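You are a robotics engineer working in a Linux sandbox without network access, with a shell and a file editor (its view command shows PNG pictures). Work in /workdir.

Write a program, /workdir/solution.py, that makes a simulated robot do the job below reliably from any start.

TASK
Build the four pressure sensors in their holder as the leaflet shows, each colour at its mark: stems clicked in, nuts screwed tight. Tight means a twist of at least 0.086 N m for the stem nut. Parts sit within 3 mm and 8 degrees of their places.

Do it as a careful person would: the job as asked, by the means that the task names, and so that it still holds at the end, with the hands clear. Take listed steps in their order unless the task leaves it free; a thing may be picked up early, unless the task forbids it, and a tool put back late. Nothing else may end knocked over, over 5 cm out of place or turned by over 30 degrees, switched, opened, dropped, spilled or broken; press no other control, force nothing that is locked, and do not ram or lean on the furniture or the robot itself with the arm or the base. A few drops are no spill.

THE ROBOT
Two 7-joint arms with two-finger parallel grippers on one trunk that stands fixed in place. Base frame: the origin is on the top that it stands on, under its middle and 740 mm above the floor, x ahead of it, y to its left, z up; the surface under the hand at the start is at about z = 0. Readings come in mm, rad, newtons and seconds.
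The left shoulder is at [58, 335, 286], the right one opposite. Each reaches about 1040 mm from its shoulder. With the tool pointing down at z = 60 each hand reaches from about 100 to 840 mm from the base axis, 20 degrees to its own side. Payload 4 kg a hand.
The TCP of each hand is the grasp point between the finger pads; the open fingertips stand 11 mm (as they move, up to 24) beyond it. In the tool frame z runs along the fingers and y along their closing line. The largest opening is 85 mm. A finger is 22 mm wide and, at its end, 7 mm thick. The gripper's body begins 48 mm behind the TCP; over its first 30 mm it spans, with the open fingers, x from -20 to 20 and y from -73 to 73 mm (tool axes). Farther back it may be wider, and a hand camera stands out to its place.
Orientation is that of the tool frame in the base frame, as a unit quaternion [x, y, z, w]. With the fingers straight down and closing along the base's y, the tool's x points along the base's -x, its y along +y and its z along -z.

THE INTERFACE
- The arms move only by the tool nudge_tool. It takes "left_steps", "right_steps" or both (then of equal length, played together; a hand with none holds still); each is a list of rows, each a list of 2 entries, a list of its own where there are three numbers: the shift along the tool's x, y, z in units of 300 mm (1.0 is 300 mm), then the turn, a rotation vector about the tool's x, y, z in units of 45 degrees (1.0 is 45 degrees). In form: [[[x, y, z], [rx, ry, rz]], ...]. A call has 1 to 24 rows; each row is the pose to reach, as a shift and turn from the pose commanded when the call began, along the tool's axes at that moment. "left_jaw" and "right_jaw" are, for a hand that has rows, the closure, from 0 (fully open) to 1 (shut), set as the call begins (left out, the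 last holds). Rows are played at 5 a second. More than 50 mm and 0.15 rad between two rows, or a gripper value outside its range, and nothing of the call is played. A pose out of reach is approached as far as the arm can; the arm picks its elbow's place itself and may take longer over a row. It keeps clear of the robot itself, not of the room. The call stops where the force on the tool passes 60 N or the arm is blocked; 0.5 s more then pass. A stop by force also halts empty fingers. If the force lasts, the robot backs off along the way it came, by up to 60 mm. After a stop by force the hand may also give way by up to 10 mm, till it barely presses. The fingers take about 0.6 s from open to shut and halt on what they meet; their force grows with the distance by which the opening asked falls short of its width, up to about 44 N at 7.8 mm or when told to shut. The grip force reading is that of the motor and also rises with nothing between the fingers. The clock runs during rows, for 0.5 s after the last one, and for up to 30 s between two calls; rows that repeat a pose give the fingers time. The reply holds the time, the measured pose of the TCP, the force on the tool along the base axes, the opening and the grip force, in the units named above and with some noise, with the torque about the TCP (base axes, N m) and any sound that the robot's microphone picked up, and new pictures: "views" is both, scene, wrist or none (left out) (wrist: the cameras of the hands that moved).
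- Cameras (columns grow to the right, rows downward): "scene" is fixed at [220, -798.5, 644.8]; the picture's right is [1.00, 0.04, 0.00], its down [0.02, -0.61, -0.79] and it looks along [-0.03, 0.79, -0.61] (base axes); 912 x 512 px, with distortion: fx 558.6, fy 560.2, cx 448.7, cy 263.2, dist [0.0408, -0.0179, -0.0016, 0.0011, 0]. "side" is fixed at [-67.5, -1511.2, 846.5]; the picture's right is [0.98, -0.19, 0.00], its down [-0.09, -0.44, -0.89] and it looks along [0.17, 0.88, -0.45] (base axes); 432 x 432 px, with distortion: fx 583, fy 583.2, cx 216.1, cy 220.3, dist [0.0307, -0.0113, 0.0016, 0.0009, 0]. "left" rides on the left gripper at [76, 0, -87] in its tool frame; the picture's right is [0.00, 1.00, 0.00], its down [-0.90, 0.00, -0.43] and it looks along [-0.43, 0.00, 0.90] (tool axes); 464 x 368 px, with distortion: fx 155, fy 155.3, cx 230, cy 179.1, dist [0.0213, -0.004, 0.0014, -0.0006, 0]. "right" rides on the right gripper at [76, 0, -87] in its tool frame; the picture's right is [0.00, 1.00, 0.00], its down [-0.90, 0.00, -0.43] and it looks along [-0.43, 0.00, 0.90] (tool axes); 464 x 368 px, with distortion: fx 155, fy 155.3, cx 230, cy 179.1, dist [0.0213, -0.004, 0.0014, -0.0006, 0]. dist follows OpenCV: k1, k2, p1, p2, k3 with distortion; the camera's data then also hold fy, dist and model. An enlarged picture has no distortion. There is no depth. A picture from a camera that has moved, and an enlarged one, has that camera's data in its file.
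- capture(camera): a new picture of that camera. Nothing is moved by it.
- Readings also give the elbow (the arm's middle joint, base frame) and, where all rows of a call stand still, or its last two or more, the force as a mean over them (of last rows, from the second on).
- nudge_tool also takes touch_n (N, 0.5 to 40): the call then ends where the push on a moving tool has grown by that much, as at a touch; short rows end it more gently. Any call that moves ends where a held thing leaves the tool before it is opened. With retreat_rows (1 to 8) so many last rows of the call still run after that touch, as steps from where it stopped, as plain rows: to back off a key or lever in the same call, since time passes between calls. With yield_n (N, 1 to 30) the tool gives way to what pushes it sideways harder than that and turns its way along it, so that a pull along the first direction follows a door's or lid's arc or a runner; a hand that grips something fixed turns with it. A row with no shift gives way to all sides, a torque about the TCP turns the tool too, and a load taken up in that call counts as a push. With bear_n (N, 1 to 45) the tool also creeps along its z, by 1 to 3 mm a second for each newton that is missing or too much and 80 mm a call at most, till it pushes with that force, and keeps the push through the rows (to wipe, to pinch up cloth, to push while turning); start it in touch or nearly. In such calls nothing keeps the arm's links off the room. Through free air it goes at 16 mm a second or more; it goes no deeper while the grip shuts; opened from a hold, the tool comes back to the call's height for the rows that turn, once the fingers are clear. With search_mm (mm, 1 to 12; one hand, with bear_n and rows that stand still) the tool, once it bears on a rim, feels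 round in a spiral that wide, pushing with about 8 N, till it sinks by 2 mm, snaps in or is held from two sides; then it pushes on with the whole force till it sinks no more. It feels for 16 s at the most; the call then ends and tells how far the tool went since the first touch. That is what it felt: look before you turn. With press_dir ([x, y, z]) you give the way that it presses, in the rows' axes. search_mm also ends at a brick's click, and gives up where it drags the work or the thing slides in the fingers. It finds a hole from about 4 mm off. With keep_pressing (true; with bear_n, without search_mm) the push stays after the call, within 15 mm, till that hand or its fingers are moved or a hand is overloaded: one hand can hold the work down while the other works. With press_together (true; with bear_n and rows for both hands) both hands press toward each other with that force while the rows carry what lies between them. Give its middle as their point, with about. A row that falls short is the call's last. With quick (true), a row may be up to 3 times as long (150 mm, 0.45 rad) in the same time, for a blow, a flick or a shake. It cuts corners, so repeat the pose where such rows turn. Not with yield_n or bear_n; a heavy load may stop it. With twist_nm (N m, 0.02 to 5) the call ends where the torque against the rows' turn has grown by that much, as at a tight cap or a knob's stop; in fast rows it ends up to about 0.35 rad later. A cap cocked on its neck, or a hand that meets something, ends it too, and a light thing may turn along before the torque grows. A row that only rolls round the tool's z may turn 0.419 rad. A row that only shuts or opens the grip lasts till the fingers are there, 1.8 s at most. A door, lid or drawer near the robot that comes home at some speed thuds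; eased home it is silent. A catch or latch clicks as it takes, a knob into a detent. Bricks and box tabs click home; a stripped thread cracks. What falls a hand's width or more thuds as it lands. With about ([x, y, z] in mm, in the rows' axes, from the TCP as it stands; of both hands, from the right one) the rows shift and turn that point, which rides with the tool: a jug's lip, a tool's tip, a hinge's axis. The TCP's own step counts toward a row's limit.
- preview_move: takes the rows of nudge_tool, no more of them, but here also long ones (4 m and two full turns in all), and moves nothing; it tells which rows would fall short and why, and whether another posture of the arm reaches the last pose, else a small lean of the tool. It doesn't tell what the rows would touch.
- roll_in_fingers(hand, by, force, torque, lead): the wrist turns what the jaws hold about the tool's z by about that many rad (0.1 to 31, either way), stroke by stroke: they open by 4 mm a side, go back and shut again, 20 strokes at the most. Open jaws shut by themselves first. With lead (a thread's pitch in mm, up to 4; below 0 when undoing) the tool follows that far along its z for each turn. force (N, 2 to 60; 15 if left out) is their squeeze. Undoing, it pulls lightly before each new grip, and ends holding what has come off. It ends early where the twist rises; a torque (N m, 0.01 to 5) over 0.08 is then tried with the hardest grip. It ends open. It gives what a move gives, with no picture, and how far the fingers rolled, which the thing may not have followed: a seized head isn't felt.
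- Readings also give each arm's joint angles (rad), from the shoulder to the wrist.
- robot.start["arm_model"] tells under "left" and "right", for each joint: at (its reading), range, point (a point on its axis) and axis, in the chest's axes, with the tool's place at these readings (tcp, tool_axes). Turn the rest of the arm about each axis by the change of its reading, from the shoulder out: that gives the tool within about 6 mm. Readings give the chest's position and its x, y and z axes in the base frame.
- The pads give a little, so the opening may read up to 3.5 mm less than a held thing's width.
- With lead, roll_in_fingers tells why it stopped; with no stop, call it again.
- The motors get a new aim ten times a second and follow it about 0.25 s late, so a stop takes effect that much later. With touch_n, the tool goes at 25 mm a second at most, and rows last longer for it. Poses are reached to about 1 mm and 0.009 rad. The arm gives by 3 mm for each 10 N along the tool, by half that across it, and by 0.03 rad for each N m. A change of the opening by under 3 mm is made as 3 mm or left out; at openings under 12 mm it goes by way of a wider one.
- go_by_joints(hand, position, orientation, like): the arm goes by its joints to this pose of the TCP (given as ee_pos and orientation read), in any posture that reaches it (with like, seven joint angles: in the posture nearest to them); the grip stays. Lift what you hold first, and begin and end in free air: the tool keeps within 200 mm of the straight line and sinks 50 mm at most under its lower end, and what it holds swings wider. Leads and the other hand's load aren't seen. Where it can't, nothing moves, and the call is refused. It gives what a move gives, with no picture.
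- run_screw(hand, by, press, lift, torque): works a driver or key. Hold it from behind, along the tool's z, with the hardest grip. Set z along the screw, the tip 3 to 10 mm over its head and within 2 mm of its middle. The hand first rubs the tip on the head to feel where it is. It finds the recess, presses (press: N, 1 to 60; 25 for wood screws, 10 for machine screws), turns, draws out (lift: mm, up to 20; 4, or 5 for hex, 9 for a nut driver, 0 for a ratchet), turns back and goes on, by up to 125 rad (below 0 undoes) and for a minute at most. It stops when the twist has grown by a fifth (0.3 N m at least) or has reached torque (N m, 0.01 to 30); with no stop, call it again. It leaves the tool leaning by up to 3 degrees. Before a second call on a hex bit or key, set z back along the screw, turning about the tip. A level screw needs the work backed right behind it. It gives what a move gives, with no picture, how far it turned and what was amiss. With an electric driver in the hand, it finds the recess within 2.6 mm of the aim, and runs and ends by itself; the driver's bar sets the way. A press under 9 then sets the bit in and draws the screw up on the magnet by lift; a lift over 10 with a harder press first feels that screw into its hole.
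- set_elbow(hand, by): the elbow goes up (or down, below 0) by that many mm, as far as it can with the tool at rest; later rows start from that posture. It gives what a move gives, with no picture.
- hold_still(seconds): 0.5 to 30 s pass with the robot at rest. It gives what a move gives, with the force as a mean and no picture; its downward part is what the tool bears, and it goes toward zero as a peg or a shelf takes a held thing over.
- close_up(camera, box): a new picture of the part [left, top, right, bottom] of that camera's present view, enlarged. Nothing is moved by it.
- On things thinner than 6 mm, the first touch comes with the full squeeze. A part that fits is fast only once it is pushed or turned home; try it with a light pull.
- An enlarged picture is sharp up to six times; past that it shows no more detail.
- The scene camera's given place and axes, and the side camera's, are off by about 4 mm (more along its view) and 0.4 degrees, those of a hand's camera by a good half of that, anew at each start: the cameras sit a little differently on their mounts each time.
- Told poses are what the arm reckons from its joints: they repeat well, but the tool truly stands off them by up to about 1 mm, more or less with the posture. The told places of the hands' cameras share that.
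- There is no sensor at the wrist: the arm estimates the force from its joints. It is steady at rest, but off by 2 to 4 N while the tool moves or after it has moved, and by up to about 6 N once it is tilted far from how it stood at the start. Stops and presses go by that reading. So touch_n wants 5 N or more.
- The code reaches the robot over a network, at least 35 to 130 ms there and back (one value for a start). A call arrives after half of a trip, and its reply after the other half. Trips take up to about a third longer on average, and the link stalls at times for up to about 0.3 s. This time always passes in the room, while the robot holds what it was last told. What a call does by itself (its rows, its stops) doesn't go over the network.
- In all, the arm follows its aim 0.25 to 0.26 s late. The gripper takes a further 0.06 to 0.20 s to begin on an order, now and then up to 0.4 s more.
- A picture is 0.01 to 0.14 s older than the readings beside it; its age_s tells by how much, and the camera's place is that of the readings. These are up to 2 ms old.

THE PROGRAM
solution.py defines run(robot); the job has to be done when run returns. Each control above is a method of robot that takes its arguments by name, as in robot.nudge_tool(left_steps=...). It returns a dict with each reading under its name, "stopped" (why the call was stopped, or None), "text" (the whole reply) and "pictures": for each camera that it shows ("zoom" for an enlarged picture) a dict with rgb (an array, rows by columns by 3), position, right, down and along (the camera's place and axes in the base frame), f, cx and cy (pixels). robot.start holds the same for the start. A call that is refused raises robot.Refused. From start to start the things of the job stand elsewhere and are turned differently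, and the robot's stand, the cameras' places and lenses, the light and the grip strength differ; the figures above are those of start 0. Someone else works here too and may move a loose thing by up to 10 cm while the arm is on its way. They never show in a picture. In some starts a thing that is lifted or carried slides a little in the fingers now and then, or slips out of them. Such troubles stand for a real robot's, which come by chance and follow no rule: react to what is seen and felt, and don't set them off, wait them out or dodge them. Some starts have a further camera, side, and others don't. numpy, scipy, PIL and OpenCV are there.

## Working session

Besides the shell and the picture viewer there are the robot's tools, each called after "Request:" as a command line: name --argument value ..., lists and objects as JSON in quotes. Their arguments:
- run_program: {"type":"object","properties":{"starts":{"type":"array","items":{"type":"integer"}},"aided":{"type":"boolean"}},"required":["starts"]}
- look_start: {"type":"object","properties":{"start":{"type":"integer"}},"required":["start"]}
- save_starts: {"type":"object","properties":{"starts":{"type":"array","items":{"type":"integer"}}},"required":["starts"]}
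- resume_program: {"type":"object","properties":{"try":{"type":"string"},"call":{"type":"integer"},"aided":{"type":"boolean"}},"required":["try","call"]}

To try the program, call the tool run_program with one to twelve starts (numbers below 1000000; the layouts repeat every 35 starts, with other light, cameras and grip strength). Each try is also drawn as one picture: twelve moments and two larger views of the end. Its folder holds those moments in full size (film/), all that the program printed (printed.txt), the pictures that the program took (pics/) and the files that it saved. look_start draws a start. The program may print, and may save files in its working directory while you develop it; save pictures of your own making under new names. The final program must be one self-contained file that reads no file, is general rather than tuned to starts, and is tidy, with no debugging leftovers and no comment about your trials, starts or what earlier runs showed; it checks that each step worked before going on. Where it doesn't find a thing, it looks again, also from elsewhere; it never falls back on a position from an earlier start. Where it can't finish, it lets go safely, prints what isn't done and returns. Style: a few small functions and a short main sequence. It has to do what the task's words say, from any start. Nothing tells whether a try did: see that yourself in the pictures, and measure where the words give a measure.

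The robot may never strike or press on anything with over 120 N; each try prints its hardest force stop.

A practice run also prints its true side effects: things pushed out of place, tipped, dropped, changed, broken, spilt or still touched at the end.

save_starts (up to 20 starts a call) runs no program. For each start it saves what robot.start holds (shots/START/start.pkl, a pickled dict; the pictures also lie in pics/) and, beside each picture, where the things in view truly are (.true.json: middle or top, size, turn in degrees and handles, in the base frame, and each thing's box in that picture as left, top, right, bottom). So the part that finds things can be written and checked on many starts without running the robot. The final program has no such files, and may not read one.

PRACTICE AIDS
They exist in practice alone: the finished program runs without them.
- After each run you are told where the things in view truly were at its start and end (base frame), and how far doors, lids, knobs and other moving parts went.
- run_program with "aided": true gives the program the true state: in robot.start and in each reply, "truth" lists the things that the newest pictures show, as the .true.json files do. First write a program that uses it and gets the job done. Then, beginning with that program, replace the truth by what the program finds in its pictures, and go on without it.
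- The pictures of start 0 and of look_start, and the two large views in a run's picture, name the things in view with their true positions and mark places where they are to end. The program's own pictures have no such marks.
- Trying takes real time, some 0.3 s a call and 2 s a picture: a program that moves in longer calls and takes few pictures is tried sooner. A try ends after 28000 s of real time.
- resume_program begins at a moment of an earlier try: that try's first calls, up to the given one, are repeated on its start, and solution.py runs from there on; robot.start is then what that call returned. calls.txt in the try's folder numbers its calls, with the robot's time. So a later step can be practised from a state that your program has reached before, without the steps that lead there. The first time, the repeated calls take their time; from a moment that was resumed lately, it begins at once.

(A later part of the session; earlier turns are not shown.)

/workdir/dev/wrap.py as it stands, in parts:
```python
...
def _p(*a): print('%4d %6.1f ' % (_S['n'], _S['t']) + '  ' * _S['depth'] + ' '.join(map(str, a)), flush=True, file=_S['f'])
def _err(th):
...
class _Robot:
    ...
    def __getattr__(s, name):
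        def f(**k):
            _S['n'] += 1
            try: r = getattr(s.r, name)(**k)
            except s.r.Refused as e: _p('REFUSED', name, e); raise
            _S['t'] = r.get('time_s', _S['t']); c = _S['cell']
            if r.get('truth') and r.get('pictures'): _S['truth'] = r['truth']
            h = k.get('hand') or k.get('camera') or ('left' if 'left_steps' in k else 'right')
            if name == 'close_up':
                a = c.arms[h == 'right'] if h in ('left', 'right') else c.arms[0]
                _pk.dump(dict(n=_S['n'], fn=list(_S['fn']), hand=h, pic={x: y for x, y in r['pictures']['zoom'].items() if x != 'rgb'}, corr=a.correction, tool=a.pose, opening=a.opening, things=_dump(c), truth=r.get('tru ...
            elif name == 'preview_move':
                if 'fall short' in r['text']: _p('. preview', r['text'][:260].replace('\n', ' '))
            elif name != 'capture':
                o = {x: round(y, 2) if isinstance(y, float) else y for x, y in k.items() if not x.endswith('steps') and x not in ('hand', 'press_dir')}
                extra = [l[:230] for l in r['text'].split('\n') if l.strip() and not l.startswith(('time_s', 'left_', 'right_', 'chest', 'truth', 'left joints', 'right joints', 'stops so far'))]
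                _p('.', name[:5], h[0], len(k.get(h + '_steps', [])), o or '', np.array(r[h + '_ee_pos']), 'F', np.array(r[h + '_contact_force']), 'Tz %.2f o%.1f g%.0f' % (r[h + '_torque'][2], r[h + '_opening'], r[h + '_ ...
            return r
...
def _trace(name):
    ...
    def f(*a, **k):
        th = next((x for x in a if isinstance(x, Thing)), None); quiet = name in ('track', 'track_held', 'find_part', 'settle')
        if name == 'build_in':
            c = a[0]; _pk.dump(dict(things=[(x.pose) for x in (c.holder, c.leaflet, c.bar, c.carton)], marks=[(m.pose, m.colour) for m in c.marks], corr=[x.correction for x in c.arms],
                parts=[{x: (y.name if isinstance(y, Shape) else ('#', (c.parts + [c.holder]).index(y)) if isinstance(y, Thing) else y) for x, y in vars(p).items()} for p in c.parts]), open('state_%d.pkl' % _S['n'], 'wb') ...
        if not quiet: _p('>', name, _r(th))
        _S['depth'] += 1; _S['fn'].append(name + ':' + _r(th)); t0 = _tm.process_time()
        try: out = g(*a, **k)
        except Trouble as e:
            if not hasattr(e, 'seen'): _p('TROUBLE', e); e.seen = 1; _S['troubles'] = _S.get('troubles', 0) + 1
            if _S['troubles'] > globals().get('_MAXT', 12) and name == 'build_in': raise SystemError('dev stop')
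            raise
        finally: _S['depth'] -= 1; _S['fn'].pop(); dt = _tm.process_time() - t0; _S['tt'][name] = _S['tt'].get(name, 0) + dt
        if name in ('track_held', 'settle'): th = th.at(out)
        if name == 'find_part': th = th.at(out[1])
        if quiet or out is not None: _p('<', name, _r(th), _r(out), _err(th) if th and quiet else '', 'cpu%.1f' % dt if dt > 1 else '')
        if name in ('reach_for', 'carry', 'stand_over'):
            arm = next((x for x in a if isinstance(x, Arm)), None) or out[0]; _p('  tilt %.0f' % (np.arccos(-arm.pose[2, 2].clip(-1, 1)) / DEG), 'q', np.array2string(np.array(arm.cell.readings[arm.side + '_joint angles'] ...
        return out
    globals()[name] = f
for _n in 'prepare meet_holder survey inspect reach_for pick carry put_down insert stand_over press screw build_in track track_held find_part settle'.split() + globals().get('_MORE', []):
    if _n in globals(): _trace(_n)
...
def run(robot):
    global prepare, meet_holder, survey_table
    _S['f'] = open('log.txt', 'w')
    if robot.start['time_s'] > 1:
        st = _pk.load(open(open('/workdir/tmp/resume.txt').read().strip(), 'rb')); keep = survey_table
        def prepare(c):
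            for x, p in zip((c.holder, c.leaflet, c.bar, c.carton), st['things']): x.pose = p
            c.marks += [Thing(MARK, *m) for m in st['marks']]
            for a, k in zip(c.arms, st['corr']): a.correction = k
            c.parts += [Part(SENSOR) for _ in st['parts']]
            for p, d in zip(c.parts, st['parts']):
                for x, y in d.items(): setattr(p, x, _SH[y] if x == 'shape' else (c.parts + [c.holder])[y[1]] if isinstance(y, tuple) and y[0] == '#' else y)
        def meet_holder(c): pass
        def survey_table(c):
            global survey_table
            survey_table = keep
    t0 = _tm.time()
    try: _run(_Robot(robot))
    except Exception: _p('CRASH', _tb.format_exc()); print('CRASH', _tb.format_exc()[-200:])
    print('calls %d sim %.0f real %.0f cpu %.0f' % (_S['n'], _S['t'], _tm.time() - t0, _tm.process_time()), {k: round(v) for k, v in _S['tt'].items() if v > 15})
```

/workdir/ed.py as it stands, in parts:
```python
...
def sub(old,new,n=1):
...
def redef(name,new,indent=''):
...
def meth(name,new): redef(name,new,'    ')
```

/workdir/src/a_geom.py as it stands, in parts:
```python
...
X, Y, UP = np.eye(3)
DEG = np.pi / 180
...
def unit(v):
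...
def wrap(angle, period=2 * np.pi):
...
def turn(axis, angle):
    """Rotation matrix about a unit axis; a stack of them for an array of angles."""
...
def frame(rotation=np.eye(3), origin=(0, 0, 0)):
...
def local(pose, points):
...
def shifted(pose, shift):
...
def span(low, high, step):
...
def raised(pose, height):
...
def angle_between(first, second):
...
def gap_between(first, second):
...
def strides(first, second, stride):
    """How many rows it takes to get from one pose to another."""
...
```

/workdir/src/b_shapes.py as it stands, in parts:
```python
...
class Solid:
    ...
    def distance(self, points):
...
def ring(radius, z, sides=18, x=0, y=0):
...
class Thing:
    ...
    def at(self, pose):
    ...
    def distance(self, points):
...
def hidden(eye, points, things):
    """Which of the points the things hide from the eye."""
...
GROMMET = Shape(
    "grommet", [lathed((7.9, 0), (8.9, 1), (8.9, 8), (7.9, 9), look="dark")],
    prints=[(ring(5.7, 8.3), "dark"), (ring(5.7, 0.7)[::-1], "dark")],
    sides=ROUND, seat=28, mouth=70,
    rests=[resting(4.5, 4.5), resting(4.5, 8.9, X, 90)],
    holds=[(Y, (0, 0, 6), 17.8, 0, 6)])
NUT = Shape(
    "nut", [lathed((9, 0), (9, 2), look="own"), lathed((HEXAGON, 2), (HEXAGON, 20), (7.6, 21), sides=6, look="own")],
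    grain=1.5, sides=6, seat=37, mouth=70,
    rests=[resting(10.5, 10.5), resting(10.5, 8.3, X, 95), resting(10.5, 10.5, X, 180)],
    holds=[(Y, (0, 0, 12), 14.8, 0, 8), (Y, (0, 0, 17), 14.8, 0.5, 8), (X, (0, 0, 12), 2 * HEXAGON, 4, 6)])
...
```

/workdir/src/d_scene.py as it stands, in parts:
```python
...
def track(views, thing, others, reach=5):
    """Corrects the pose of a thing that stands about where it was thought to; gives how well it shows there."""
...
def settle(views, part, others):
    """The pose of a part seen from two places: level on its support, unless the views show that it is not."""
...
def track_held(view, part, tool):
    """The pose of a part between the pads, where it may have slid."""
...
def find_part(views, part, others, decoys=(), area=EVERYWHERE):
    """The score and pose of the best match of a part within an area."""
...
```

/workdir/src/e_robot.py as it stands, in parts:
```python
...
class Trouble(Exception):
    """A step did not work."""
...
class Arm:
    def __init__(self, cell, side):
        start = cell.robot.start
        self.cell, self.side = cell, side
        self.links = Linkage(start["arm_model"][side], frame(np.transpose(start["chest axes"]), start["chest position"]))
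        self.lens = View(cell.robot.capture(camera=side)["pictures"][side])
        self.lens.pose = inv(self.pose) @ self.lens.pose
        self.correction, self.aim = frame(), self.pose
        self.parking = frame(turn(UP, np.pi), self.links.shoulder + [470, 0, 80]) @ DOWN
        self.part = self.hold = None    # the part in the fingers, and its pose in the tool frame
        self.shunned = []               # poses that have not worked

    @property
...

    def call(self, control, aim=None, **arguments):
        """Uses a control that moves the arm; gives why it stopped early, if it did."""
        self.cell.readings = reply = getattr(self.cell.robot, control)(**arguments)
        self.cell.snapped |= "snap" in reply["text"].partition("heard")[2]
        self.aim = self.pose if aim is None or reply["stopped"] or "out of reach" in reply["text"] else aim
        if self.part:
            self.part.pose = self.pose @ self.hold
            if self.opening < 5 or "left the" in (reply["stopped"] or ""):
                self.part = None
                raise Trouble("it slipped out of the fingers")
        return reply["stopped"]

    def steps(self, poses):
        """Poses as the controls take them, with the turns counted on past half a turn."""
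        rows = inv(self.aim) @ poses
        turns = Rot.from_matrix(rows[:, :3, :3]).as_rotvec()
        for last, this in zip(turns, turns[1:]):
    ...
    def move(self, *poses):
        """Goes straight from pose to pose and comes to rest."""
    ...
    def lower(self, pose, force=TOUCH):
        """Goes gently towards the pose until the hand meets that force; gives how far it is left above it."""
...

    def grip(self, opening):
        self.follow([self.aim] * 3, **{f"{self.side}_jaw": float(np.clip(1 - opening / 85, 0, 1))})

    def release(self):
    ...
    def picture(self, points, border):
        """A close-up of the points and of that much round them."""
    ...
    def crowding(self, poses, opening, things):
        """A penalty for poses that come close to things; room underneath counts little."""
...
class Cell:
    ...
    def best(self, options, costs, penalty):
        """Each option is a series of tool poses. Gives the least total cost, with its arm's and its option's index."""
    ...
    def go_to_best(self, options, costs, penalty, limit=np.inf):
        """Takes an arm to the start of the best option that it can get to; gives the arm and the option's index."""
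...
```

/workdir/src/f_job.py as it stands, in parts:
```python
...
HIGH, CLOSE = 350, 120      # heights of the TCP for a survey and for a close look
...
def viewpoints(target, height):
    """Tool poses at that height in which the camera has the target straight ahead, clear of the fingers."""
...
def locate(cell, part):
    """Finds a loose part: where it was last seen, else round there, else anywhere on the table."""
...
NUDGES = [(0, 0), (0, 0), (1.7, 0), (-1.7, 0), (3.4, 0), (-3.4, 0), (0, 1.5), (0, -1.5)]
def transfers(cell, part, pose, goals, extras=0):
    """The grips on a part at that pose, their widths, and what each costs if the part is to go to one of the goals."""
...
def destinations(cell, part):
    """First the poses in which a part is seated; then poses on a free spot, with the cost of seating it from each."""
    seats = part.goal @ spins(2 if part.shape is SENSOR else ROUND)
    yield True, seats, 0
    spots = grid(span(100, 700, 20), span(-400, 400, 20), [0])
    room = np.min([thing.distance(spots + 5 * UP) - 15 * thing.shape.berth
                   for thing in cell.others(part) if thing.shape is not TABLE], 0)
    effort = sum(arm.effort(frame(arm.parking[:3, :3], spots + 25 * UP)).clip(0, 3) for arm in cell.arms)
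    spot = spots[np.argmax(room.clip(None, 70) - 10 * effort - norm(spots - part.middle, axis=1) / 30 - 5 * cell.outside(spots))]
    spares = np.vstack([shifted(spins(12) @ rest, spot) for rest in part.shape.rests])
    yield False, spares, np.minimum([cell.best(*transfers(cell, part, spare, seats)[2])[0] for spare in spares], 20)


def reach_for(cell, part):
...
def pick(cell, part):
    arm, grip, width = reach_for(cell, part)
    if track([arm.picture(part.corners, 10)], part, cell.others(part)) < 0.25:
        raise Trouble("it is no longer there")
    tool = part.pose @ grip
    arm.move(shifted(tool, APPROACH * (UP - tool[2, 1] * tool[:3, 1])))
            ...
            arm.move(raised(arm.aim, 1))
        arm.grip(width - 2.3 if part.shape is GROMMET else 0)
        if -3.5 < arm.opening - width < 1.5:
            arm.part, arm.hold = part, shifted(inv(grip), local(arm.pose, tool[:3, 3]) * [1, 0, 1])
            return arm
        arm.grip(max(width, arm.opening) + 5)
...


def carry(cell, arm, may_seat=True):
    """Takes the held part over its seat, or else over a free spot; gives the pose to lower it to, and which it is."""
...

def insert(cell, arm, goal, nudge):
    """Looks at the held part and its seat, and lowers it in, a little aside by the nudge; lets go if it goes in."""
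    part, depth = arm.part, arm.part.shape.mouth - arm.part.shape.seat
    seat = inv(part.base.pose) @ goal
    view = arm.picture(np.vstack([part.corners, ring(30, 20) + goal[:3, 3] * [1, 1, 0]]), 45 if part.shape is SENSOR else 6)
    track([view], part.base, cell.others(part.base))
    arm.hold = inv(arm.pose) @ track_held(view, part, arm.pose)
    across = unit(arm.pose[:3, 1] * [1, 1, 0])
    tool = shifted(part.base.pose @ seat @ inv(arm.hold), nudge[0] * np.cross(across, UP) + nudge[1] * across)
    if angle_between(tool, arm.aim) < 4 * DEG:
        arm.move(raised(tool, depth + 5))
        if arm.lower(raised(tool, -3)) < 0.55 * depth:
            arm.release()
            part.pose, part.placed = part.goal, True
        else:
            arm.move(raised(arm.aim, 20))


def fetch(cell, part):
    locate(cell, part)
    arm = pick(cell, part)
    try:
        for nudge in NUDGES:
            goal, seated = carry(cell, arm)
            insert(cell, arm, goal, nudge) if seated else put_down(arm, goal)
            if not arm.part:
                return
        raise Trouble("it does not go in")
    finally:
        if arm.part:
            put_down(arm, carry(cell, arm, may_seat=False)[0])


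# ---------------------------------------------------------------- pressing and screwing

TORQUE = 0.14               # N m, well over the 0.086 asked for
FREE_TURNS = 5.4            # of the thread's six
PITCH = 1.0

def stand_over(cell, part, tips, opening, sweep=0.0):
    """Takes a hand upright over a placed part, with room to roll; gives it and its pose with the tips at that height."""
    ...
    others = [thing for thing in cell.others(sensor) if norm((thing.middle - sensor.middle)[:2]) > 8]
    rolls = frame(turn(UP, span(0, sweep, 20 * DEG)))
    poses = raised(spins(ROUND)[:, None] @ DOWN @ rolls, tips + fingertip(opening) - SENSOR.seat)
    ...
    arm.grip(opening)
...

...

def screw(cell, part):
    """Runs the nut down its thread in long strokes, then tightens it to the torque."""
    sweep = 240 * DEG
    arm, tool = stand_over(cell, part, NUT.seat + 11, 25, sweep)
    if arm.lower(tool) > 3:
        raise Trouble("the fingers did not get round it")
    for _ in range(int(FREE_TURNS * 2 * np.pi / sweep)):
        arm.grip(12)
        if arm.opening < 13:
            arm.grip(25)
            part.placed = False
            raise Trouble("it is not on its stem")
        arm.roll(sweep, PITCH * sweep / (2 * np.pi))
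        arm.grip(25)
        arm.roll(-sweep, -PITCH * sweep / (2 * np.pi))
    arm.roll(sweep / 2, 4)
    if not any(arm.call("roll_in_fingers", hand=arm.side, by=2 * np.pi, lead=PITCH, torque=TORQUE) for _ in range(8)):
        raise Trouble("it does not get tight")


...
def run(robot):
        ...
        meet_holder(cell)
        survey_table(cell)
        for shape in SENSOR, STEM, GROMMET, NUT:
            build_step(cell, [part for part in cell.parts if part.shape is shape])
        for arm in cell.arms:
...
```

```bash
cd /workdir && grep -h -o "stopped in row.*" runs/017_start5/log.txt | head -2; grep -h "commanded" runs/0*/printed.txt | head -3 | cut -c1-500; grep -n "track_held" runs/017_start*/log.txt | awk '{print $NF, $(NF-1), $(NF-2)}' | head -0; grep -n -E "TROUBLE|build_in" runs/017_start1/log.txt | cut -c1-90 | tail -32
```

```text
stopped in row 8 (right hand): the force on the tool changed by as much as was asked; the commanded pose now lies on the row's line, as far along as the tool got
stopped in row 9 (right hand): the force on the tool changed by as much as was asked; the commanded pose now lies on the row's line, as far along as the tool got
touch 10 (280, -150) t 31.2 p [279.6, -149.7, 24.2] F [-2.9, 0.4, -1.3] T [-0.06, -0.25, 0.03] open 10.4 0.0 | stopped in row 21 (right hand): the force on the tool changed by as much as was asked; the commanded pose now lies on the row's line, as far along as the tool got ["stopped in row 21 (right hand): the force on the tool changed by as much as was asked; the commanded pose now lies on the row's line, as far along as the tool got"] dt 2.8
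touch 26 (280, -150) t 44.3 p [280.6, -150.0, 23.7] F [-2.1, 1.3, -1.1] T [-0.31, -0.26, 0.21] open 26.3 0.1 | stopped in row 21 (right hand): the force on the tool changed by as much as was asked; the commanded pose now lies on the row's line, as far along as the tool got ["stopped in row 21 (right hand): the force on the tool changed by as much as was asked; the commanded pose now lies on the row's line, as far along as the tool got"] dt 2.5
touch 56 (280, -150) t 57.3 p [280.9, -150.2, 21.5] F [-2.7, 0.7, -0.9] T [-0.02, -0.45, 0.11] open 56.5 0.4 | stopped in row 22 (right hand): the force on the tool changed by as much as was asked; the commanded pose now lies on the row's line, as far along as the tool got ["stopped in row 22 (right hand): the force on the tool changed by as much as was asked; the commanded pose now lies on the row's line, as far along as the tool got"] dt 2.3
367: 279  355.5 > build_in green sensor
472: 343  436.4   TROUBLE it does not go in
473: 343  436.4 > build_in blue sensor
503: 362  477.8 > build_in green sensor
542: 388  514.3 > build_in blue sensor
585: 420  571.2 > build_in red sensor's stem
606: 436  602.2     TROUBLE the fingers did not get hold of it
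607: 436  602.2 > build_in yellow sensor's stem
633: 452  629.2 > build_in green sensor's stem
701: 499  704.4 > build_in blue sensor's stem
749: 535  765.5 > build_in red sensor's stem
775: 551  794.3 > build_in yellow sensor's stem
803: 569  828.6 > build_in red sensor's stem
847: 598  875.2 > build_in yellow sensor's stem
920: 644  942.5 > build_in red sensor's grommet
949: 661  963.8     TROUBLE there is no way to put it down
951: 661  963.8     TROUBLE there is no way to put it down
952: 661  963.8 > build_in yellow sensor's grommet
972: 676  994.4     TROUBLE it slipped out of the fingers
973: 676  994.4 > build_in green sensor's grommet
1013: 703 1037.7 > build_in blue sensor's grommet
1054: 732 1087.0 > build_in red sensor's grommet
1084: 750 1113.9     TROUBLE there is no way to put it down
1086: 750 1113.9     TROUBLE there is no way to put it down
1087: 750 1113.9 > build_in yellow sensor's grommet
1131: 782 1152.6     TROUBLE there is no way to put it down
1133: 782 1152.6     TROUBLE there is no way to put it down
1134: 782 1152.6 > build_in red sensor's grommet
1151: 793 1173.0     TROUBLE the fingers did not get hold of it
1156:  File "solution.py", line 1207, in build_in
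1178:    build_in(cell, part)
1181:    if _S['troubles'] > globals().get('_MAXT', 12) and name == 'build_in': raise Syst
```

```bash
cd /workdir && ./lg 017_start1 420 436 170; echo; ./lg 017_start1 644 732 170
```

```text
 420 571.2 . nudge l 3 [380.5 -85.4 73.3] F [-2.3 -0.3 0.4] Tz -0.06 o0.0 g27 
 420 571.2 > build_in red sensor's stem
 420 571.2 > inspect red sensor's stem
 422 575.5 . nudge l 17 [499.8 335.4 395.4] F [-0.5 -1. 0. ] Tz -0.10 o0.0 g26 
 424 579.1 . nudge r 14 [414.6 -292.9 120.1] F [-0.8 -0.1 -0.1] Tz 0.28 o36.7 g0 
 425 580.4 . set_e r 0 {'by': 300} [414.7 -292.9 120.2] F [-0.8 0.5 0.5] Tz 0.11 o36.7 g0 right hand out of reach, approached as far as the arm can: row 1
 427 582.0 . nudge r 4 [348.5 -330.9 120.2] F [-0.3 1.2 -0.2] Tz 0.03 o36.7 g0 
 428 582.0 < track stem block 0.83 [370.1 -270.2 8. ] ax[-0. 1. 0.] 
 428 582.0 < find_part red sensor's stem 0.98,[411.6 -381. 9.2] [406.3 -354.7 6.4] ax[-0.19 0.98 -0.1 ] ERR[0.3 -0.7 0.4] 
 428 582.0 < settle red sensor's stem [411.6 -381. 9.2] [406.3 -354.7 6.4] ax[-0.19 0.98 -0.1 ] ERR[0.3 -0.7 0.4] 
 428 582.0 < inspect red sensor's stem True 
 428 582.0 > pick red sensor's stem
 428 582.0 > reach_for red sensor's stem
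 430 588.8 . nudge r 13 [413.5 -354.7 60.9] F [0. 0.4 0. ] Tz 0.17 o36.7 g0 
 431 590.4 . nudge r 3 {'right_jaw': 0.27} [413.5 -354.7 60.9] F [0. 0.4 0. ] Tz 0.15 o62.9 g0 
 431 590.4 < reach_for red sensor's stem right,[-16.3 -6.9 23.9],54.40 cpu2.9
 431 590.4 tilt 14 q [0.06 0.65 0.18 1.91 -0.12 0.84 0.19]
 432 590.4 < track red sensor's stem 0.97 [405.8 -354.1 6.4] ax[-0.2 0.97 -0.1 ] ERR[-0.2 -0.1 0.4] 
 433 591.9 . nudge r 3 [413.5 -353.7 60.8] F [-0.5 -1. 1. ] Tz 0.07 o62.9 g0 
 434 596.9 . nudge r 22 {'touch_n': 6} [412.8 -353.9 23.2] F [0.5 0.6 1.5] Tz 0.23 o62.9 g0 
 435 598.9 . nudge r 3 {'right_jaw': 1.0} [420.3 -354. 33.2] F [5.3 -0.7 21.4] Tz -0.04 o15.7 g33 
 436 602.2 . nudge r 3 {'right_jaw': 0.3} [423.2 -352.8 38.5] F [0. 0. 0.7] Tz 0.15 o59.7 g0 
 436 602.2 TROUBLE the fingers did not get hold of it
 436 602.2 > build_in yellow sensor's stem
 436 602.2 > inspect yellow sensor's stem

 644 942.5 . nudge l 3 [379.5 55.1 117.9] F [-2.6 -1.9 -0.4] Tz -0.06 o0.0 g24 
 644 942.5 > build_in red sensor's grommet
 644 942.5 > inspect red sensor's grommet
 646 945.0 . nudge l 9 [264.4 -44.5 119.8] F [-1.3 -0.1 -1.4] Tz -0.05 o0.0 g24 
 647 946.0 . set_e l 0 {'by': 300} [264.4 -44.5 119.9] F [-1.2 -0.1 -1.4] Tz -0.04 o0.0 g24 left hand out of reach, approached as far as the arm can: row 1
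 649 947.6 . nudge l 4 [190.4 -44.7 120.3] F [-0.3 0.9 -1.1] Tz -0.06 o0.0 g24 
 650 947.6 < track blue sensor's nut 0.93 [199.2 -170.4 10.5] ax[0. 0. 1.] ERR[-0.8 0.6 -0.5] 
 650 947.6 < find_part red sensor's grommet 0.79,[227.5 -121.1 0. ] [227.5 -121.1 4.5] ax[0. 0. 1.] ERR[-0.5 0.9 -0.5] 
 650 947.6 < settle red sensor's grommet [228. -121.6 0. ] [228. -121.6 4.5] ax[0. 0. 1.] ERR[-0. 0.4 -0.5] 
 650 947.6 < inspect red sensor's grommet True 
 650 947.6 > pick red sensor's grommet
 650 947.6 > reach_for red sensor's grommet
 652 950.1 . nudge l 7 [228.2 -121.4 63.8] F [-1.8 -0.5 0.6] Tz -0.02 o0.0 g24 
 653 951.0 . set_e l 0 {'by': 300} [228.1 -121.3 63.7] F [-1.7 -0.5 0.7] Tz -0.03 o0.0 g24 left hand out of reach, approached as far as the arm can: row 1
 654 952.7 . nudge l 3 {'left_jaw': 0.68} [228.1 -121.3 63.7] F [-1.7 -0.5 0.6] Tz -0.02 o26.7 g0 
 654 952.7 < reach_for red sensor's grommet left,[0. 0. 25.8],17.80 
 654 952.7 tilt 0 q [1.04 0.72 -0.26 1.71 0.24 0.74 0.09]
 655 952.7 < track red sensor's grommet 1.00 [227.6 -121.2 4.5] ax[0. 0. 1.] ERR[-0.4 0.8 -0.5] 
 656 954.1 . nudge l 3 [227.6 -121.3 64.1] F [-0.4 -0.7 0.5] Tz 0.04 o26.7 g0 
 657 959.1 . nudge l 22 {'touch_n': 6} [227.4 -121.3 26. ] F [-0.6 -1.6 0.9] Tz 0.05 o26.7 g0 
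 658 960.6 . nudge l 3 {'left_jaw': 0.82} [227.4 -121.4 26.2] F [-0.5 -1.5 1.2] Tz 0.08 o15.1 g3 
 658 960.6 < pick red sensor's grommet left 
 658 960.6 > carry 
 660 963.8 . nudge l 12 [380.6 124.8 118. ] F [-1.8 0. -1. ] Tz -0.14 o15.1 g3 
 660 963.8 < carry [379.8 125.7 28. ],True 
 660 963.8 tilt 0 q [0.43 0.45 -0.18 2. 0.13 0.71 0.34]
 660 963.8 > insert 
 661 963.8 < track red sensor 0.72 [379.7 125.8 16.5] ax[1. 0. 0.] ERR[-1.3 0.8 -0.5] 
 661 963.8 < track_held red sensor's grommet [386. 115.2 107.3] [385. 117. 111.3] ax[-0.23 0.39 0.89] ERR[4. -7. 15.3] 
 661 963.8 > carry 
 661 963.8 TROUBLE there is no way to put it down
 661 963.8 > carry 
 661 963.8 TROUBLE there is no way to put it down
 661 963.8 > build_in yellow sensor's grommet
 661 963.8 > inspect yellow sensor's grommet
 663 972.5 . nudge l 23 [201.6 -23.3 120.3] F [-2. 0.4 0.8] Tz -0.04 o15.1 g4 
 664 974.6 . set_e l 0 {'by': 300} [201.5 -23.3 120.2] F [-1.4 0.5 0. ] Tz 0.00 o15.1 g3 left hand out of reach, approached as far as the arm can: row 1
 666 976.2 . nudge l 4 [220.6 50.8 120.9] F [-0.5 -1. -0.3] Tz -0.01 o15.1 g3 
 667 976.2 < find_part yellow sensor's grommet 0.85,[137.6 34.3 0. ] [137.6 34.3 4.5] ax[0. 0. 1.] ERR[-0.4 1.3 -0.5] 
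 667 976.2 < settle yellow sensor's grommet [137.9 33.9 0. ] [137.9 33.9 4.5] ax[0. 0. 1.] ERR[-0.1 0.9 -0.5] 
 667 976.2 < inspect yellow sensor's grommet True 
 667 976.2 > pick yellow sensor's grommet
 667 976.2 > reach_for yellow sensor's grommet
 669 982.2 . nudge l 24 [142.7 31.6 70.7] F [1.1 0.2 0.2] Tz -0.20 o15.1 g3 
 670 983.5 . nudge l 3 [142.9 31.5 66. ] F [0.5 -1.3 0.1] Tz -0.21 o15.1 g4 
 671 984.7 . set_e l 0 {'by': 300} [142.6 31.8 65.9] F [-1.2 -0.4 -0.2] Tz -0.28 o15.1 g4 left hand out of reach, approached as far as the arm can: row 1
 672 986.2 . nudge l 3 {'left_jaw': 0.74} [142.6 31.8 65.9] F [-1.1 -0.3 -0.2] Tz -0.30 o22.7 g0 
 672 986.2 < reach_for yellow sensor's grommet left,[4.9 -2.8 27. ],17.80 
 672 986.2 tilt 15 q [1.36 0.57 0.3 2.1 -0.44 0.78 -0.21]
 673 986.2 < track yellow sensor's grommet 0.64 [138.2 32.5 4.5] ax[0. 0. 1.] ERR[0.2 -0.5 -0.5] 
 674 987.6 . nudge l 3 [143.4 29.3 65. ] F [-2.4 -0.2 1.6] Tz -0.33 o22.7 g0 
 675 992.6 . nudge l 22 {'touch_n': 6} [143.1 29.2 26.8] F [-2.2 -0.3 1.3] Tz -0.15 o22.7 g0 
 676 994.4 . nudge l 3 {'left_jaw': 0.82} [143.3 29.1 26.7] F [-1.7 -0.5 0.8] Tz -0.23 o16.5 g2 stopped in row 3 (left hand): the held thing left the tool
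 676 994.4 TROUBLE it slipped out of the fingers
 676 994.4 > build_in green sensor's grommet
 676 994.4 > inspect green sensor's grommet
 678 997.8 . nudge l 13 [435.3 85. 119.9] F [-1.2 0.6 1. ] Tz -0.16 o15.1 g0 
 679 999.1 . set_e l 0 {'by': 300} [435.3 85.1 119.9] F [-1.9 0.1 1.4] Tz -0.14 o15.1 g0 left hand out of reach, approached as far as the arm can: row 1
 681 1000.7 . nudge l 4 [435.3 9.1 119.9] F [-2.5 -0.6 1.3] Tz 0.01 o15.1 g0 
 682 1000.7 < find_part green sensor's grommet 0.86,[511.5 46.9 0. ] [511.5 46.9 4.5] ax[0. 0. 1.] ERR[-0.5 0.9 -0.5] 
 682 1000.7 < settle green sensor's grommet [511.5 46.9 0. ] [511.5 46.9 4.5] ax[0. 0. 1.] ERR[-0.5 0.9 -0.5] 
 682 1000.7 < inspect green sensor's grommet True 
 682 1000.7 > pick green sensor's grommet
 682 1000.7 > reach_for green sensor's grommet
 684 1004.2 . nudge l 11 [511.4 46.8 64. ] F [-2.6 -0.5 -0.1] Tz 0.07 o15.1 g0 
 685 1005.6 . nudge l 3 {'left_jaw': 0.68} [511.4 46.8 64.1] F [-2.5 -0.4 -0.1] Tz 0.08 o27.3 g0 
 685 1005.6 < reach_for green sensor's grommet left,[0. 0. 25.8],17.80 
 685 1005.6 tilt 0 q [0.63 0.79 0.12 1.51 -0.11 0.85 0.41]
 686 1005.6 < track green sensor's grommet 1.00 [510.7 47.4 4.5] ax[0. 0. 1.] ERR[-1.3 1.4 -0.5] 
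 687 1007.0 . nudge l 3 [510.2 46.9 64. ] F [-0.8 -0.8 0.5] Tz 0.01 o27.3 g0 
 688 1012.1 . nudge l 22 {'touch_n': 6} [510.6 47.1 25.3] F [-2.3 1.2 2.3] Tz -0.02 o27.3 g0 
 689 1013.5 . nudge l 3 {'left_jaw': 0.82} [510.6 47.1 25.3] F [-2.3 1.1 2.2] Tz -0.02 o15.9 g2 
 689 1013.5 < pick green sensor's grommet left 
 689 1013.5 > carry 
 691 1016.1 . nudge l 9 [378.5 -14.5 115.6] F [-1.7 -0.8 -0.5] Tz -0.10 o15.9 g2 
 691 1016.1 < carry [378.7 -14.7 28. ],True 
 691 1016.1 tilt 0 q [0.94 0.59 0.17 1.71 -0.13 0.85 0.08]
 691 1016.1 > insert 
 692 1016.1 < track green sensor 0.76 [379.5 -15.2 16.5] ax[1. 0. 0.] ERR[-0.5 0.8 -0.5] 
 692 1016.1 < track_held green sensor's grommet [378.7 -14.9 90.9] [378.7 -14.9 95.4] ax[0.01 -0.01 1. ] ERR[-0.3 0.1 0.4] 
 693 1017.6 . nudge l 3 [378.5 -14.4 99.9] F [-2.3 -0.3 1.4] Tz 0.13 o15.9 g2 
 694 1023.0 . nudge l 24 {'touch_n': 6} [378.5 -14.2 55.2] F [0. 0.4 -0.2] Tz 0.06 o17.6 g7 
 695 1024.5 . nudge l 4 {'touch_n': 6} [379. -14.5 53.2] F [-0.9 0.2 -0.1] Tz 0.11 o17.6 g7 TOUCH4
 696 1026.2 . nudge l 3 {'left_jaw': 0.66} [379. -14.5 53.2] F [-0.6 0.1 -0.6] Tz 0.13 o28.4 g0 
 696 1026.2 > press green sensor's grommet
 696 1026.2 > stand_over green sensor's grommet
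 698 1027.9 . nudge l 5 [379.4 -14.8 109.6] F [-1.3 -1.9 0.2] Tz 0.01 o28.4 g0 
 699 1029.6 . nudge l 3 {'left_jaw': 0.84} [379.3 -14.9 109.5] F [-1.3 -2. 0.2] Tz -0.01 o13.2 g0 
 700 1029.6 < track green sensor 0.73 [379.4 -15.1 16.5] ax[1. 0. 0.] ERR[-0.6 0.9 -0.5] 
 701 1031.0 . nudge l 3 [379.8 -15.1 101.2] F [0.1 0.1 0.3] Tz 0.10 o13.2 g0 
 701 1031.0 < stand_over green sensor's grommet left,[379.4 -15.1 61.3] 
 701 1031.0 tilt 0 q [0.92 0.62 0.16 1.72 -0.13 0.81 0.08]
 702 1036.4 . nudge l 24 {'touch_n': 6} [379.3 -14.9 60.9] F [-1.6 1.1 1.7] Tz 0.06 o13.2 g0 TOUCH24
 703 1037.7 . nudge l 3 [379.9 -14.8 86.1] F [-0.8 0.7 -0.1] Tz -0.01 o13.2 g0 
 703 1037.7 > build_in blue sensor's grommet
 703 1037.7 > inspect blue sensor's grommet
 705 1040.3 . nudge l 9 [435. -190.4 121.2] F [-0.2 -0.2 -0.4] Tz 0.14 o13.2 g0 
 707 1041.9 . nudge l 4 [369.4 -228.8 120.8] F [-1.6 1.7 -2.3] Tz 0.05 o13.2 g0 
 708 1041.9 < find_part blue sensor's grommet 0.78,[456. -303.5 0. ] [456. -303.5 4.5] ax[0. 0. 1.] ERR[-1. 1.5 -0.5] 
 708 1041.9 < settle blue sensor's grommet [457.7 -306.4 2.6] [456.9 -304.9 6.8] ax[-0.18 0.31 0.93] ERR[-0.1 0.1 1.8] 
 708 1041.9 < inspect blue sensor's grommet True 
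 708 1041.9 > pick blue sensor's grommet
 708 1041.9 > reach_for blue sensor's grommet
 710 1047.0 . nudge l 20 [497.9 336.8 394.9] F [-1.7 0.9 2.2] Tz -0.08 o13.2 g0 
 712 1050.4 . nudge r 13 [455.7 -302.3 65.6] F [1.5 1.1 0.3] Tz 0.22 o20.5 g0 
 713 1052.1 . set_e r 0 {'by': 300} [456. -302.2 65.8] F [1.3 0.6 -0.1] Tz 0.01 o20.5 g0 right hand out of reach, approached as far as the arm can: row 1
 714 1053.5 . nudge r 3 {'right_jaw': 0.67} [456. -302.2 65.8] F [1.3 0.6 -0.2] Tz 0.01 o28.4 g0 
 714 1053.5 < reach_for blue sensor's grommet right,[4.4 -2.6 25.1],17.80 
 714 1053.5 tilt 6 q [0.4 0.58 0.35 2.04 -0.15 0.54 -0.93]
 715 1053.5 < track blue sensor's grommet 1.00 [457.9 -305.8 6.8] ax[-0.2 0.3 0.93] ERR[0.9 -0.8 1.8] 
 716 1055.0 . nudge r 3 [457.2 -302.8 65.6] F [1.1 0.7 -0.9] Tz -0.05 o28.4 g0 
 717 1059.8 . nudge r 21 {'touch_n': 6} [456.3 -303.5 27.8] F [1. 0.4 -0.1] Tz 0.05 o28.4 g0 
 718 1061.3 . nudge r 3 {'right_jaw': 0.82} [456.4 -303.4 28. ] F [1. 0.5 0.3] Tz 0.05 o15.9 g2 
 718 1061.3 < pick blue sensor's grommet right 
 718 1061.3 > carry 
 720 1064.3 . nudge r 11 [381.8 -88.6 115.4] F [0.7 -0.4 -0.3] Tz 0.10 o15.9 g1 
 720 1064.3 < carry [379.4 -84.6 28. ],True 
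 720 1064.3 tilt 15 q [0.54 0.5 0.14 1.95 -0.47 0.79 -1.11]
 720 1064.3 > insert 
 721 1064.3 < track blue sensor 0.71 [381. -85.9 16.5] ax[1. 0.01 0. ] ERR[-0. 0.1 -0.5] 
 721 1064.3 < track_held blue sensor's grommet [379.4 -84.1 91.2] [379.5 -84.2 95.7] ax[0.01 -0.01 1. ] ERR[1.5 -1.2 2.7] 
 722 1065.8 . nudge r 3 [383.1 -90.4 99.1] F [1.5 0.5 0.1] Tz 0.20 o15.9 g2 
 723 1071.2 . nudge r 24 {'touch_n': 6} [383.2 -90. 55.8] F [1.7 2. 3.4] Tz 0.15 o17.3 g6 
 724 1072.8 . nudge r 4 {'touch_n': 6} [383.5 -89.6 51.6] F [0.6 -0.7 5.6] Tz 0.08 o17.3 g6 
 725 1074.7 . nudge r 3 {'right_jaw': 0.67} [383.2 -89.7 51.5] F [1.6 0.3 -0.9] Tz 0.11 o28.1 g0 
 725 1074.7 > press blue sensor's grommet
 725 1074.7 > stand_over blue sensor's grommet
 727 1077.3 . nudge r 9 [381.5 -85.8 109.2] F [1.4 1. -1.2] Tz -0.11 o28.1 g0 
 728 1078.7 . nudge r 3 {'right_jaw': 0.84} [381.5 -85.8 109.1] F [1.5 0.9 -1.1] Tz -0.11 o13.2 g0 
 729 1078.7 < track blue sensor 0.62 [380.3 -84.7 16.5] ax[1. -0. 0.] ERR[0.3 0.3 -0.5] 
 730 1080.2 . nudge r 3 [380.4 -85. 101. ] F [0.7 0. 0. ] Tz 0.08 o13.2 g0 
 730 1080.2 < stand_over blue sensor's grommet right,[380.3 -84.7 61.3] 
 730 1080.2 tilt 0 q [0.78 0.5 0.18 1.96 -0.14 0.69 -1.04]
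 731 1085.7 . nudge r 24 {'touch_n': 6} [380.3 -84.5 61. ] F [1.7 0.7 0.8] Tz 0.01 o13.2 g0 TOUCH24
 732 1087.0 . nudge r 3 [380.5 -84.3 85.8] F [0.5 -0.3 -2.1] Tz 0.04 o13.2 g0 
 732 1087.0 > build_in red sensor's grommet
 732 1087.0 > inspect red sensor's grommet
```

```bash
cd /workdir && grep -h -i -E "roll" runs/00*/printed.txt runs/01[0-4]*/printed.txt | cut -c1-420 | tail -12
```

```text
roll t 232.5 p [380.9, 27.1, 85.8] F [-2.1, 2.8, -1.2] T [-0.34, -0.32, -0.04] open 7.2 35.1 | ['fingers rolled: 5.061', 'strokes: 2', 'stopped: the grip shut on nothing'] dt 26.3
roll t 384.5 p [380.0, -44.8, 72.8] F [1.1, 1.0, -0.9] T [0.14, 0.14, -0.01] open 24.1 0.1 | ['fingers rolled: 6.283', 'strokes: 4'] dt 38.8
roll t 416.4 p [379.7, -44.5, 72.3] F [-0.5, 0.4, -1.3] T [0.19, -0.13, 0.05] open 22.7 0.1 | ['fingers rolled: 6.283', 'strokes: 4'] dt 37.6
roll t 447.9 p [379.8, -44.6, 72.0] F [0.6, -1.2, -0.1] T [0.22, 0.1, -0.02] open 22.7 0.2 | ['fingers rolled: 6.283', 'strokes: 4'] dt 36.2
roll t 479.8 p [379.6, -43.4, 72.4] F [0.1, 0.5, -0.8] T [0.04, -0.13, 0.03] open 24.1 0.0 | ['fingers rolled: 6.283', 'strokes: 4'] dt 42.6
roll t 511.6 p [379.0, -44.0, 73.1] F [0.0, 0.1, -0.7] T [0.13, -0.06, -0.02] open 24.1 0.0 | ['fingers rolled: 6.283', 'strokes: 4'] dt 45.1
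roll t 543.1 p [377.8, -45.0, 74.6] F [-0.4, 2.2, -1.3] T [-0.2, 0.03, 0.11] open 24.1 0.0 | ['fingers rolled: 6.283', 'strokes: 4'] dt 46.2
roll t 554.9 p [377.7, -45.2, 74.6] F [2.2, 0.7, -1.2] T [0.06, 0.27, -0.02] open 24.1 0.0 | ['fingers rolled: 0.035', 'strokes: 2', 'stopped: the twist at the wrist rose to the torque asked for'] dt 14.8
```

```bash
cd /workdir && grep -h -E "find_part.*grommet" runs/017_*/log.txt runs/016_*/log.txt | sed 's/  */ /g; s/\[ /[/g' | awk '{print $1, $8, $(NF-3), $(NF-2), $(NF-1), $NF}' | cut -c1-70 | paste - - | head -40
```

```text
73 0.95,[228. 1.] ERR[-0. 1.1 -0.5]	73 0.94,[137.5 1.] ERR[-0.5 0.5 -0.5]
73 0.88,[511.5 1.] ERR[-0.5 0.8 -0.5]	73 0.73,[456.2 1.] ERR[-0.8 1.2 -0.5]
650 0.79,[227.5 1.] ERR[-0.5 0.9 -0.5]	667 0.85,[137.6 1.] ERR[-0.4 1.3 -0.5]
682 0.86,[511.5 1.] ERR[-0.5 0.9 -0.5]	708 0.78,[456. 1.] ERR[-1. 1.5 -0.5]
739 0.93,[173. 1.] ERR[-0. 0.8 -0.5]	755 0.00, sensor's grommet 0.00, None
762 0.77,[296.1 1.] ERR[0.1 1.1 -0.5]	767 0.81,[295.3 1.] ERR[-0.7 0.3 -0.5]
787 0.88,[295. 1.] ERR[-1. -1.4 -0.5]	95 0.99,[217.2 1.] ERR[0.2 -0.1 -0.5]
95 0.96,[450.4 1.] ERR[0.4 0.7 -0.5]	95 0.96,[291.7 1.] ERR[-0.3 0.2 -0.5]
95 0.93,[362.6 1.] ERR[0.6 -0.7 -0.5]	78 0.86,[281.7 1.] ERR[-2.3 1.8 -0.5]
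78 0.84,[464.8 1.] ERR[-0.2 0.8 -0.5]	78 0.83,[300.1 1.] ERR[1.1 -0.6 -0.5]
78 0.83,[222.4 1.] ERR[-1.6 1.7 -0.5]	79 0.91,[248.9 1.] ERR[0.9 -0.3 -0.5]
79 0.79,[427.9 1.] ERR[0.9 0.3 -0.5]	79 0.78,[296.4 1.] ERR[0.4 0.8 -0.5]
79 0.67,[184.6 ERR[-63.4 -129.9 -0.5] cpu1.3	726 0.93,[248.5 1.] ERR[0.5 0.4 -0.5]
760 0.84,[427.2 1.] ERR[0.2 0.3 -0.5]	791 0.86,[296.4 1.] ERR[0.4 0.6 -0.5]
821 0.67,[230.1 1.] ERR[-162.9 -92.7 -26.5]	827 0.67,[364.8 1.] ERR[-27.2 -10. -11.5]
832 0.55,[364.7 1.] ERR[1.7 -17.2 -11.5]	837 0.59,[230.7 1.] ERR[-162.3 -94.5 -26.5]
871 0.68,[365.3 1.] ERR[-26.7 -9.6 -11.5]	877 0.63,[366. ] ERR[3. -17.7 -7.1]
71 0.96,[450.9 1.] ERR[0.9 -1.1 -0.5]	71 0.95,[217.8 1.] ERR[0.8 -5.5 -0.5]
71 0.81,[361. 1.] ERR[-1. 1.1 -0.5]	71 0.68,[368. ERR[6. -10.3 -0.5] cpu1.3
66 0.91,[296.7 1.] ERR[-2.3 3. -0.5]	66 0.89,[287. 1.] ERR[3. -0.8 -0.5]
66 0.87,[463.9 1.] ERR[-1.1 -0.7 -0.5]	66 0.85,[224.5 1.] ERR[0.5 0.2 -0.5]
1203 0.83,[300.2 1.] ERR[1.2 -0.2 -0.5]	1208 0.82,[285.1 1.] ERR[1.1 -2.3 -0.5]
1213 0.76,[462.5 1.] ERR[-2.5 -1. -0.5]	1218 0.77,[223.2 1.] ERR[-0.8 -1.2 -0.5]
1223 0.82,[300. 1.] ERR[1. -0.1 -0.5]	1229 0.77,[283.1 1.] ERR[-0.9 0.1 -0.5]
1234 0.72,[462. 1.] ERR[-3. 0.3 -0.5]	1239 0.74,[224.6 1.] ERR[0.6 0.6 -0.5]
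1245 0.78,[298.5 1.] ERR[-0.5 -0.4 -0.5]	1251 0.74,[283.8 1.] ERR[-0.2 0.3 -0.5]
1256 0.76,[462.2 1.] ERR[-2.8 -1. -0.5]	1261 0.77,[224.9 1.] ERR[0.9 -0.1 -0.5]
1267 0.74,[298.2 1.] ERR[-0.8 -0.1 -0.5]	1272 0.76,[282.3 1.] ERR[-1.7 -0.2 -0.5]
1278 0.77,[464.6 1.] ERR[-0.4 1.1 -0.5]	1283 0.92,[223.6 1.] ERR[-0.4 -1.3 -0.5]
1289 0.72,[298. 1.] ERR[-1. 0. -0.5]	1294 0.73,[283.4 1.] ERR[-0.6 0.3 -0.5]
1300 0.74,[464.5 1.] ERR[-0.5 1. -0.5]	1305 0.91,[223.5 1.] ERR[-0.5 -1.5 -0.5]
1311 0.72,[297.9 1.] ERR[-1.1 0.2 -0.5]	1316 0.77,[282.6 1.] ERR[-1.4 -0.9 -0.5]
1322 0.75,[464.5 1.] ERR[-0.5 1. -0.5]	1327 0.87,[223.2 1.] ERR[-0.8 -1.6 -0.5]
1333 0.71,[298.2 1.] ERR[-0.8 0.3 -0.5]	1338 0.75,[282.9 1.] ERR[-1.1 0. -0.5]
1344 0.74,[464.2 1.] ERR[-0.8 0.9 -0.5]	1349 0.87,[223.4 1.] ERR[-0.6 -1.6 -0.5]
1355 0.70,[298.3 1.] ERR[-0.7 -0. -0.5]	1360 0.76,[282.8 1.] ERR[-1.2 0.1 -0.5]
1366 0.74,[464.4 1.] ERR[-0.6 0.8 -0.5]	1371 0.89,[223.5 1.] ERR[-0.5 -1.3 -0.5]
69 0.95,[249.1 1.] ERR[1.1 -0.7 -0.5]	69 0.87,[428.5 1.] ERR[1.5 -1. -0.5]
69 0.83,[298.6 1.] ERR[2.6 -0.3 -0.5]	69 0.68,[318.6 ERR[-109.4 -360. 3.9] cpu2.2
1374 0.92,[248.3 1.] ERR[0.3 1. -0.5]	1402 0.73,[427.2 1.] ERR[0.2 1.8 -0.5]
```

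```bash
cd /workdir && cp -r src old/src_c5 && cat > tmp/a.py <<'EOF'
from ed import *
redef('line','''
def between(first, last, shares):
    shares, swing = np.asarray(shares)[..., None], Rot.from_matrix(first[:3, :3].T @ last[:3, :3]).as_rotvec()
    return frame(first[:3, :3] @ Rot.from_rotvec(shares * swing).as_matrix(), first[:3, 3] + shares * (last - first)[:3, 3])


def line(first, last, stride=25):
    """The rows of a straight move."""
    return between(first, last, np.linspace(0, 1, int(strides(first, last, stride)) + 2)[1:])
''')
sub('''        self.part = self.hold = None    # the part in the fingers, and its pose in the tool frame
        self.shunned = []               # poses that have not worked
''','''        self.part = self.hold = self.width = None   # the part in the fingers, its pose in the tool frame, its width
        self.shunned = []                           # poses that have not worked
''')
meth('call','''
    def call(self, control, aim=None, **arguments):
        """Uses a control that moves the arm; gives why it stopped early, if it did."""
        self.cell.readings = reply = getattr(self.cell.robot, control)(**arguments)
        self.cell.snapped |= "snap" in reply["text"].partition("heard")[2]
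        stopped = reply["stopped"] or ""
        if aim is None or stopped or "out of reach" in reply["text"]:
            aim = self.pose
        self.aim = between(aim, self.pose, min(0.2 + gap_between(self.aim, aim) / 200, 1))
        if self.part:
            self.part.pose = self.pose @ self.hold
            if self.opening < self.width - 4 or "left the" in stopped:
                self.part = None
                raise Trouble("it slipped out of the fingers")
        return stopped
''')
sub('''    def grip(self, opening):
''','''    def feel_in(self):
        """Feels round on the rim that the held part has met, until the part sinks in."""
        self.call("nudge_tool", **self.steps([self.aim] * 2), bear_n=10, search_mm=4, press_dir=(-self.aim[2, :3]).tolist())

    def grip(self, opening):
''')
meth('roll','''
    def put_down(self):
        self.lower(raised(self.aim, -self.aim[2, 3]))
        self.release()
''')
redef('inspect','''
def look_closely(cell, thing):
    """Two close views of a thing's place, from points some way apart."""
    spot, others = np.minimum(thing.middle, [np.inf, np.inf, 25]), cell.others(thing)
    options = viewpoints(spot, CLOSE)[:, None] @ frame(origin=[-38 * Y, 38 * Y])
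    around = spot + ring(thing.shape.radius, 0, 6)

    def penalty(arm, index):
        eyes = (options[index] @ arm.lens.pose)[:, :3, 3]
        return arm.crowding(options[index], arm.opening, others) + 4 * np.mean([hidden(eye, around, others) for eye in eyes])

    arm, index = cell.go_to_best(options, abs(options[:, 0, :3, 1] @ thing.pose[:3, 2]), penalty)
    first = arm.picture(spot[None], 65)
    arm.move(options[index, 1])
    return [first, arm.picture(spot[None], 65)]


def measure_holder(cell):
    track(look_closely(cell, cell.marks[0]) + look_closely(cell, cell.marks[-1]), cell.holder, cell.others(cell.holder))


def inspect(cell, part):
    """Measures a part and its neighbours from close by; tells whether it is there."""
    views, spot, others = look_closely(cell, part), part.middle * [1, 1, 0], cell.others(part)
    for other in cell.bar, *cell.parts:
        if other in others and other.distance(spot[None])[0] < 55:
            track(views, other, cell.others(other))
    score, pose = find_part(views, part, others, area=spot[:2, None] + [-50, 50])
    if score < 0.45:
        cell.decoys = [*cell.decoys[-5:], part.at(part.pose)]
    part.pose = None if score < 0.45 else settle(views, part.at(pose), others)
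    return part.pose is not None
''')
sub('''    yield False, spares, np.minimum([cell.best(*transfers(cell, part, spare, seats)[2])[0] for spare in spares], 20)
''','''    yield False, spares, np.minimum([cell.best(*transfers(cell, part, spare, seats)[2])[0] for spare in spares], 20)
    yield False, raised(spares, 12), 0
''')
sub('''        arm.grip(width - 2.3 if part.shape is GROMMET else 0)
        if -3.5 < arm.opening - width < 1.5:
            arm.part, arm.hold = part, shifted(inv(grip), local(arm.pose, tool[:3, 3]) * [1, 0, 1])
''','''        arm.grip(width - (2.3 if part.shape is GROMMET else 9))
        if -3.5 < arm.opening - width < 1.5:
            arm.part, arm.hold, arm.width = part, shifted(inv(grip), local(arm.pose, tool[:3, 3]) * [1, 0, 1]), width
''')
redef('put_down','')
redef('insert','''
def insert(cell, arm, goal, nudge):
    """Looks at the held part and its seat, and lowers it in, a little aside by the nudge; lets go if it goes in."""
    part, depth = arm.part, arm.part.shape.mouth - arm.part.shape.seat
    seat = inv(part.base.pose) @ goal
    view = arm.picture(np.vstack([part.corners, ring(30, 20) + goal[:3, 3] * [1, 1, 0]]), 6)
    if part.base is not cell.holder:
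        track([view], part.base, cell.others(part.base))
    track_held(view, part, arm.pose)
    across = unit(arm.pose[:3, 1] * [1, 1, 0])
    tool = shifted(part.base.pose @ seat @ inv(arm.hold), nudge[0] * np.cross(across, UP) + nudge[1] * across)
    if angle_between(tool, arm.aim) > 4 * DEG:
        return
    arm.move(raised(tool, depth + 5))
    arm.lower(raised(tool, -3))
    if 0.55 * depth < arm.pose[2, 3] - tool[2, 3] < 14:
        arm.feel_in()
    if arm.pose[2, 3] - tool[2, 3] < 0.55 * depth:
        arm.release()
        part.pose, part.placed = part.goal, True
    else:
        arm.move(raised(arm.aim, 20))
''')
redef('fetch','''
def fetch(cell, part):
    locate(cell, part)
    arm = pick(cell, part)
    try:
        for nudge in NUDGES:
            goal, seated = carry(cell, arm)
            insert(cell, arm, goal, nudge) if seated else arm.put_down()
            if not arm.part:
                return
        raise Trouble("it does not go in")
    finally:
        if arm.part:
            with suppress(Trouble):
                carry(cell, arm, may_seat=False)
            arm.put_down()
''')
sub('''FREE_TURNS = 5.4            # of the thread's six
''','')
sub('''rolls = frame(turn(UP, span(0, sweep, 20 * DEG)))''','''rolls = frame(turn(UP, np.r_[0, span(-sweep, sweep, 25 * DEG)]))''')
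redef('screw','''
def screw(cell, part):
    """Turns the nut down its thread until it has taken the torque twice running."""
    arm, tool = stand_over(cell, part, NUT.seat + 11, 25, 50 * DEG)
    if arm.lower(tool) > 3:
        raise Trouble("the fingers did not get round it")
    tight = 0
    for _ in range(12):
        stopped = arm.call("roll_in_fingers", hand=arm.side, by=2 * np.pi, lead=PITCH, torque=TORQUE)
        if "nothing" in stopped:
            arm.grip(25)
            part.placed = False
            raise Trouble("it is not on its stem")
        tight = (tight + 1) * ("torque asked" in stopped)
        if tight == 2:
            return
        arm.move(tool)
    raise Trouble("it does not get tight")
''')
sub('''        survey_table(cell)
        for shape in''','''        survey_table(cell)
        measure_holder(cell)
        for shape in''')
s=open('dev/wrap.py').read()
s=s.replace("if name in ('track_held', 'settle'): th = th.at(out)","if name == 'track_held': _p('  prior', _err(th))\n        if name in ('track_held', 'settle'): th = th.at(out)")
s=s.replace("global prepare, meet_holder, survey_table\n","global prepare, meet_holder, survey_table, measure_holder\n").replace("        def meet_holder(c): pass\n","        def meet_holder(c): pass\n        def measure_holder(c): pass\n")
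s=s.replace("r['text'].split('\\n') if l.strip() and","r['text'].split('\\n') if l.strip() and name != 'set_elbow' and")
open('dev/wrap.py','w').write(s)
EOF
python3 - < tmp/a.py && ./mk && grep -h -B1 -A1 "^roll" runs/00*/printed.txt | grep -i -E "joint|q " | head -5
```

```text
1352 solution.py
```

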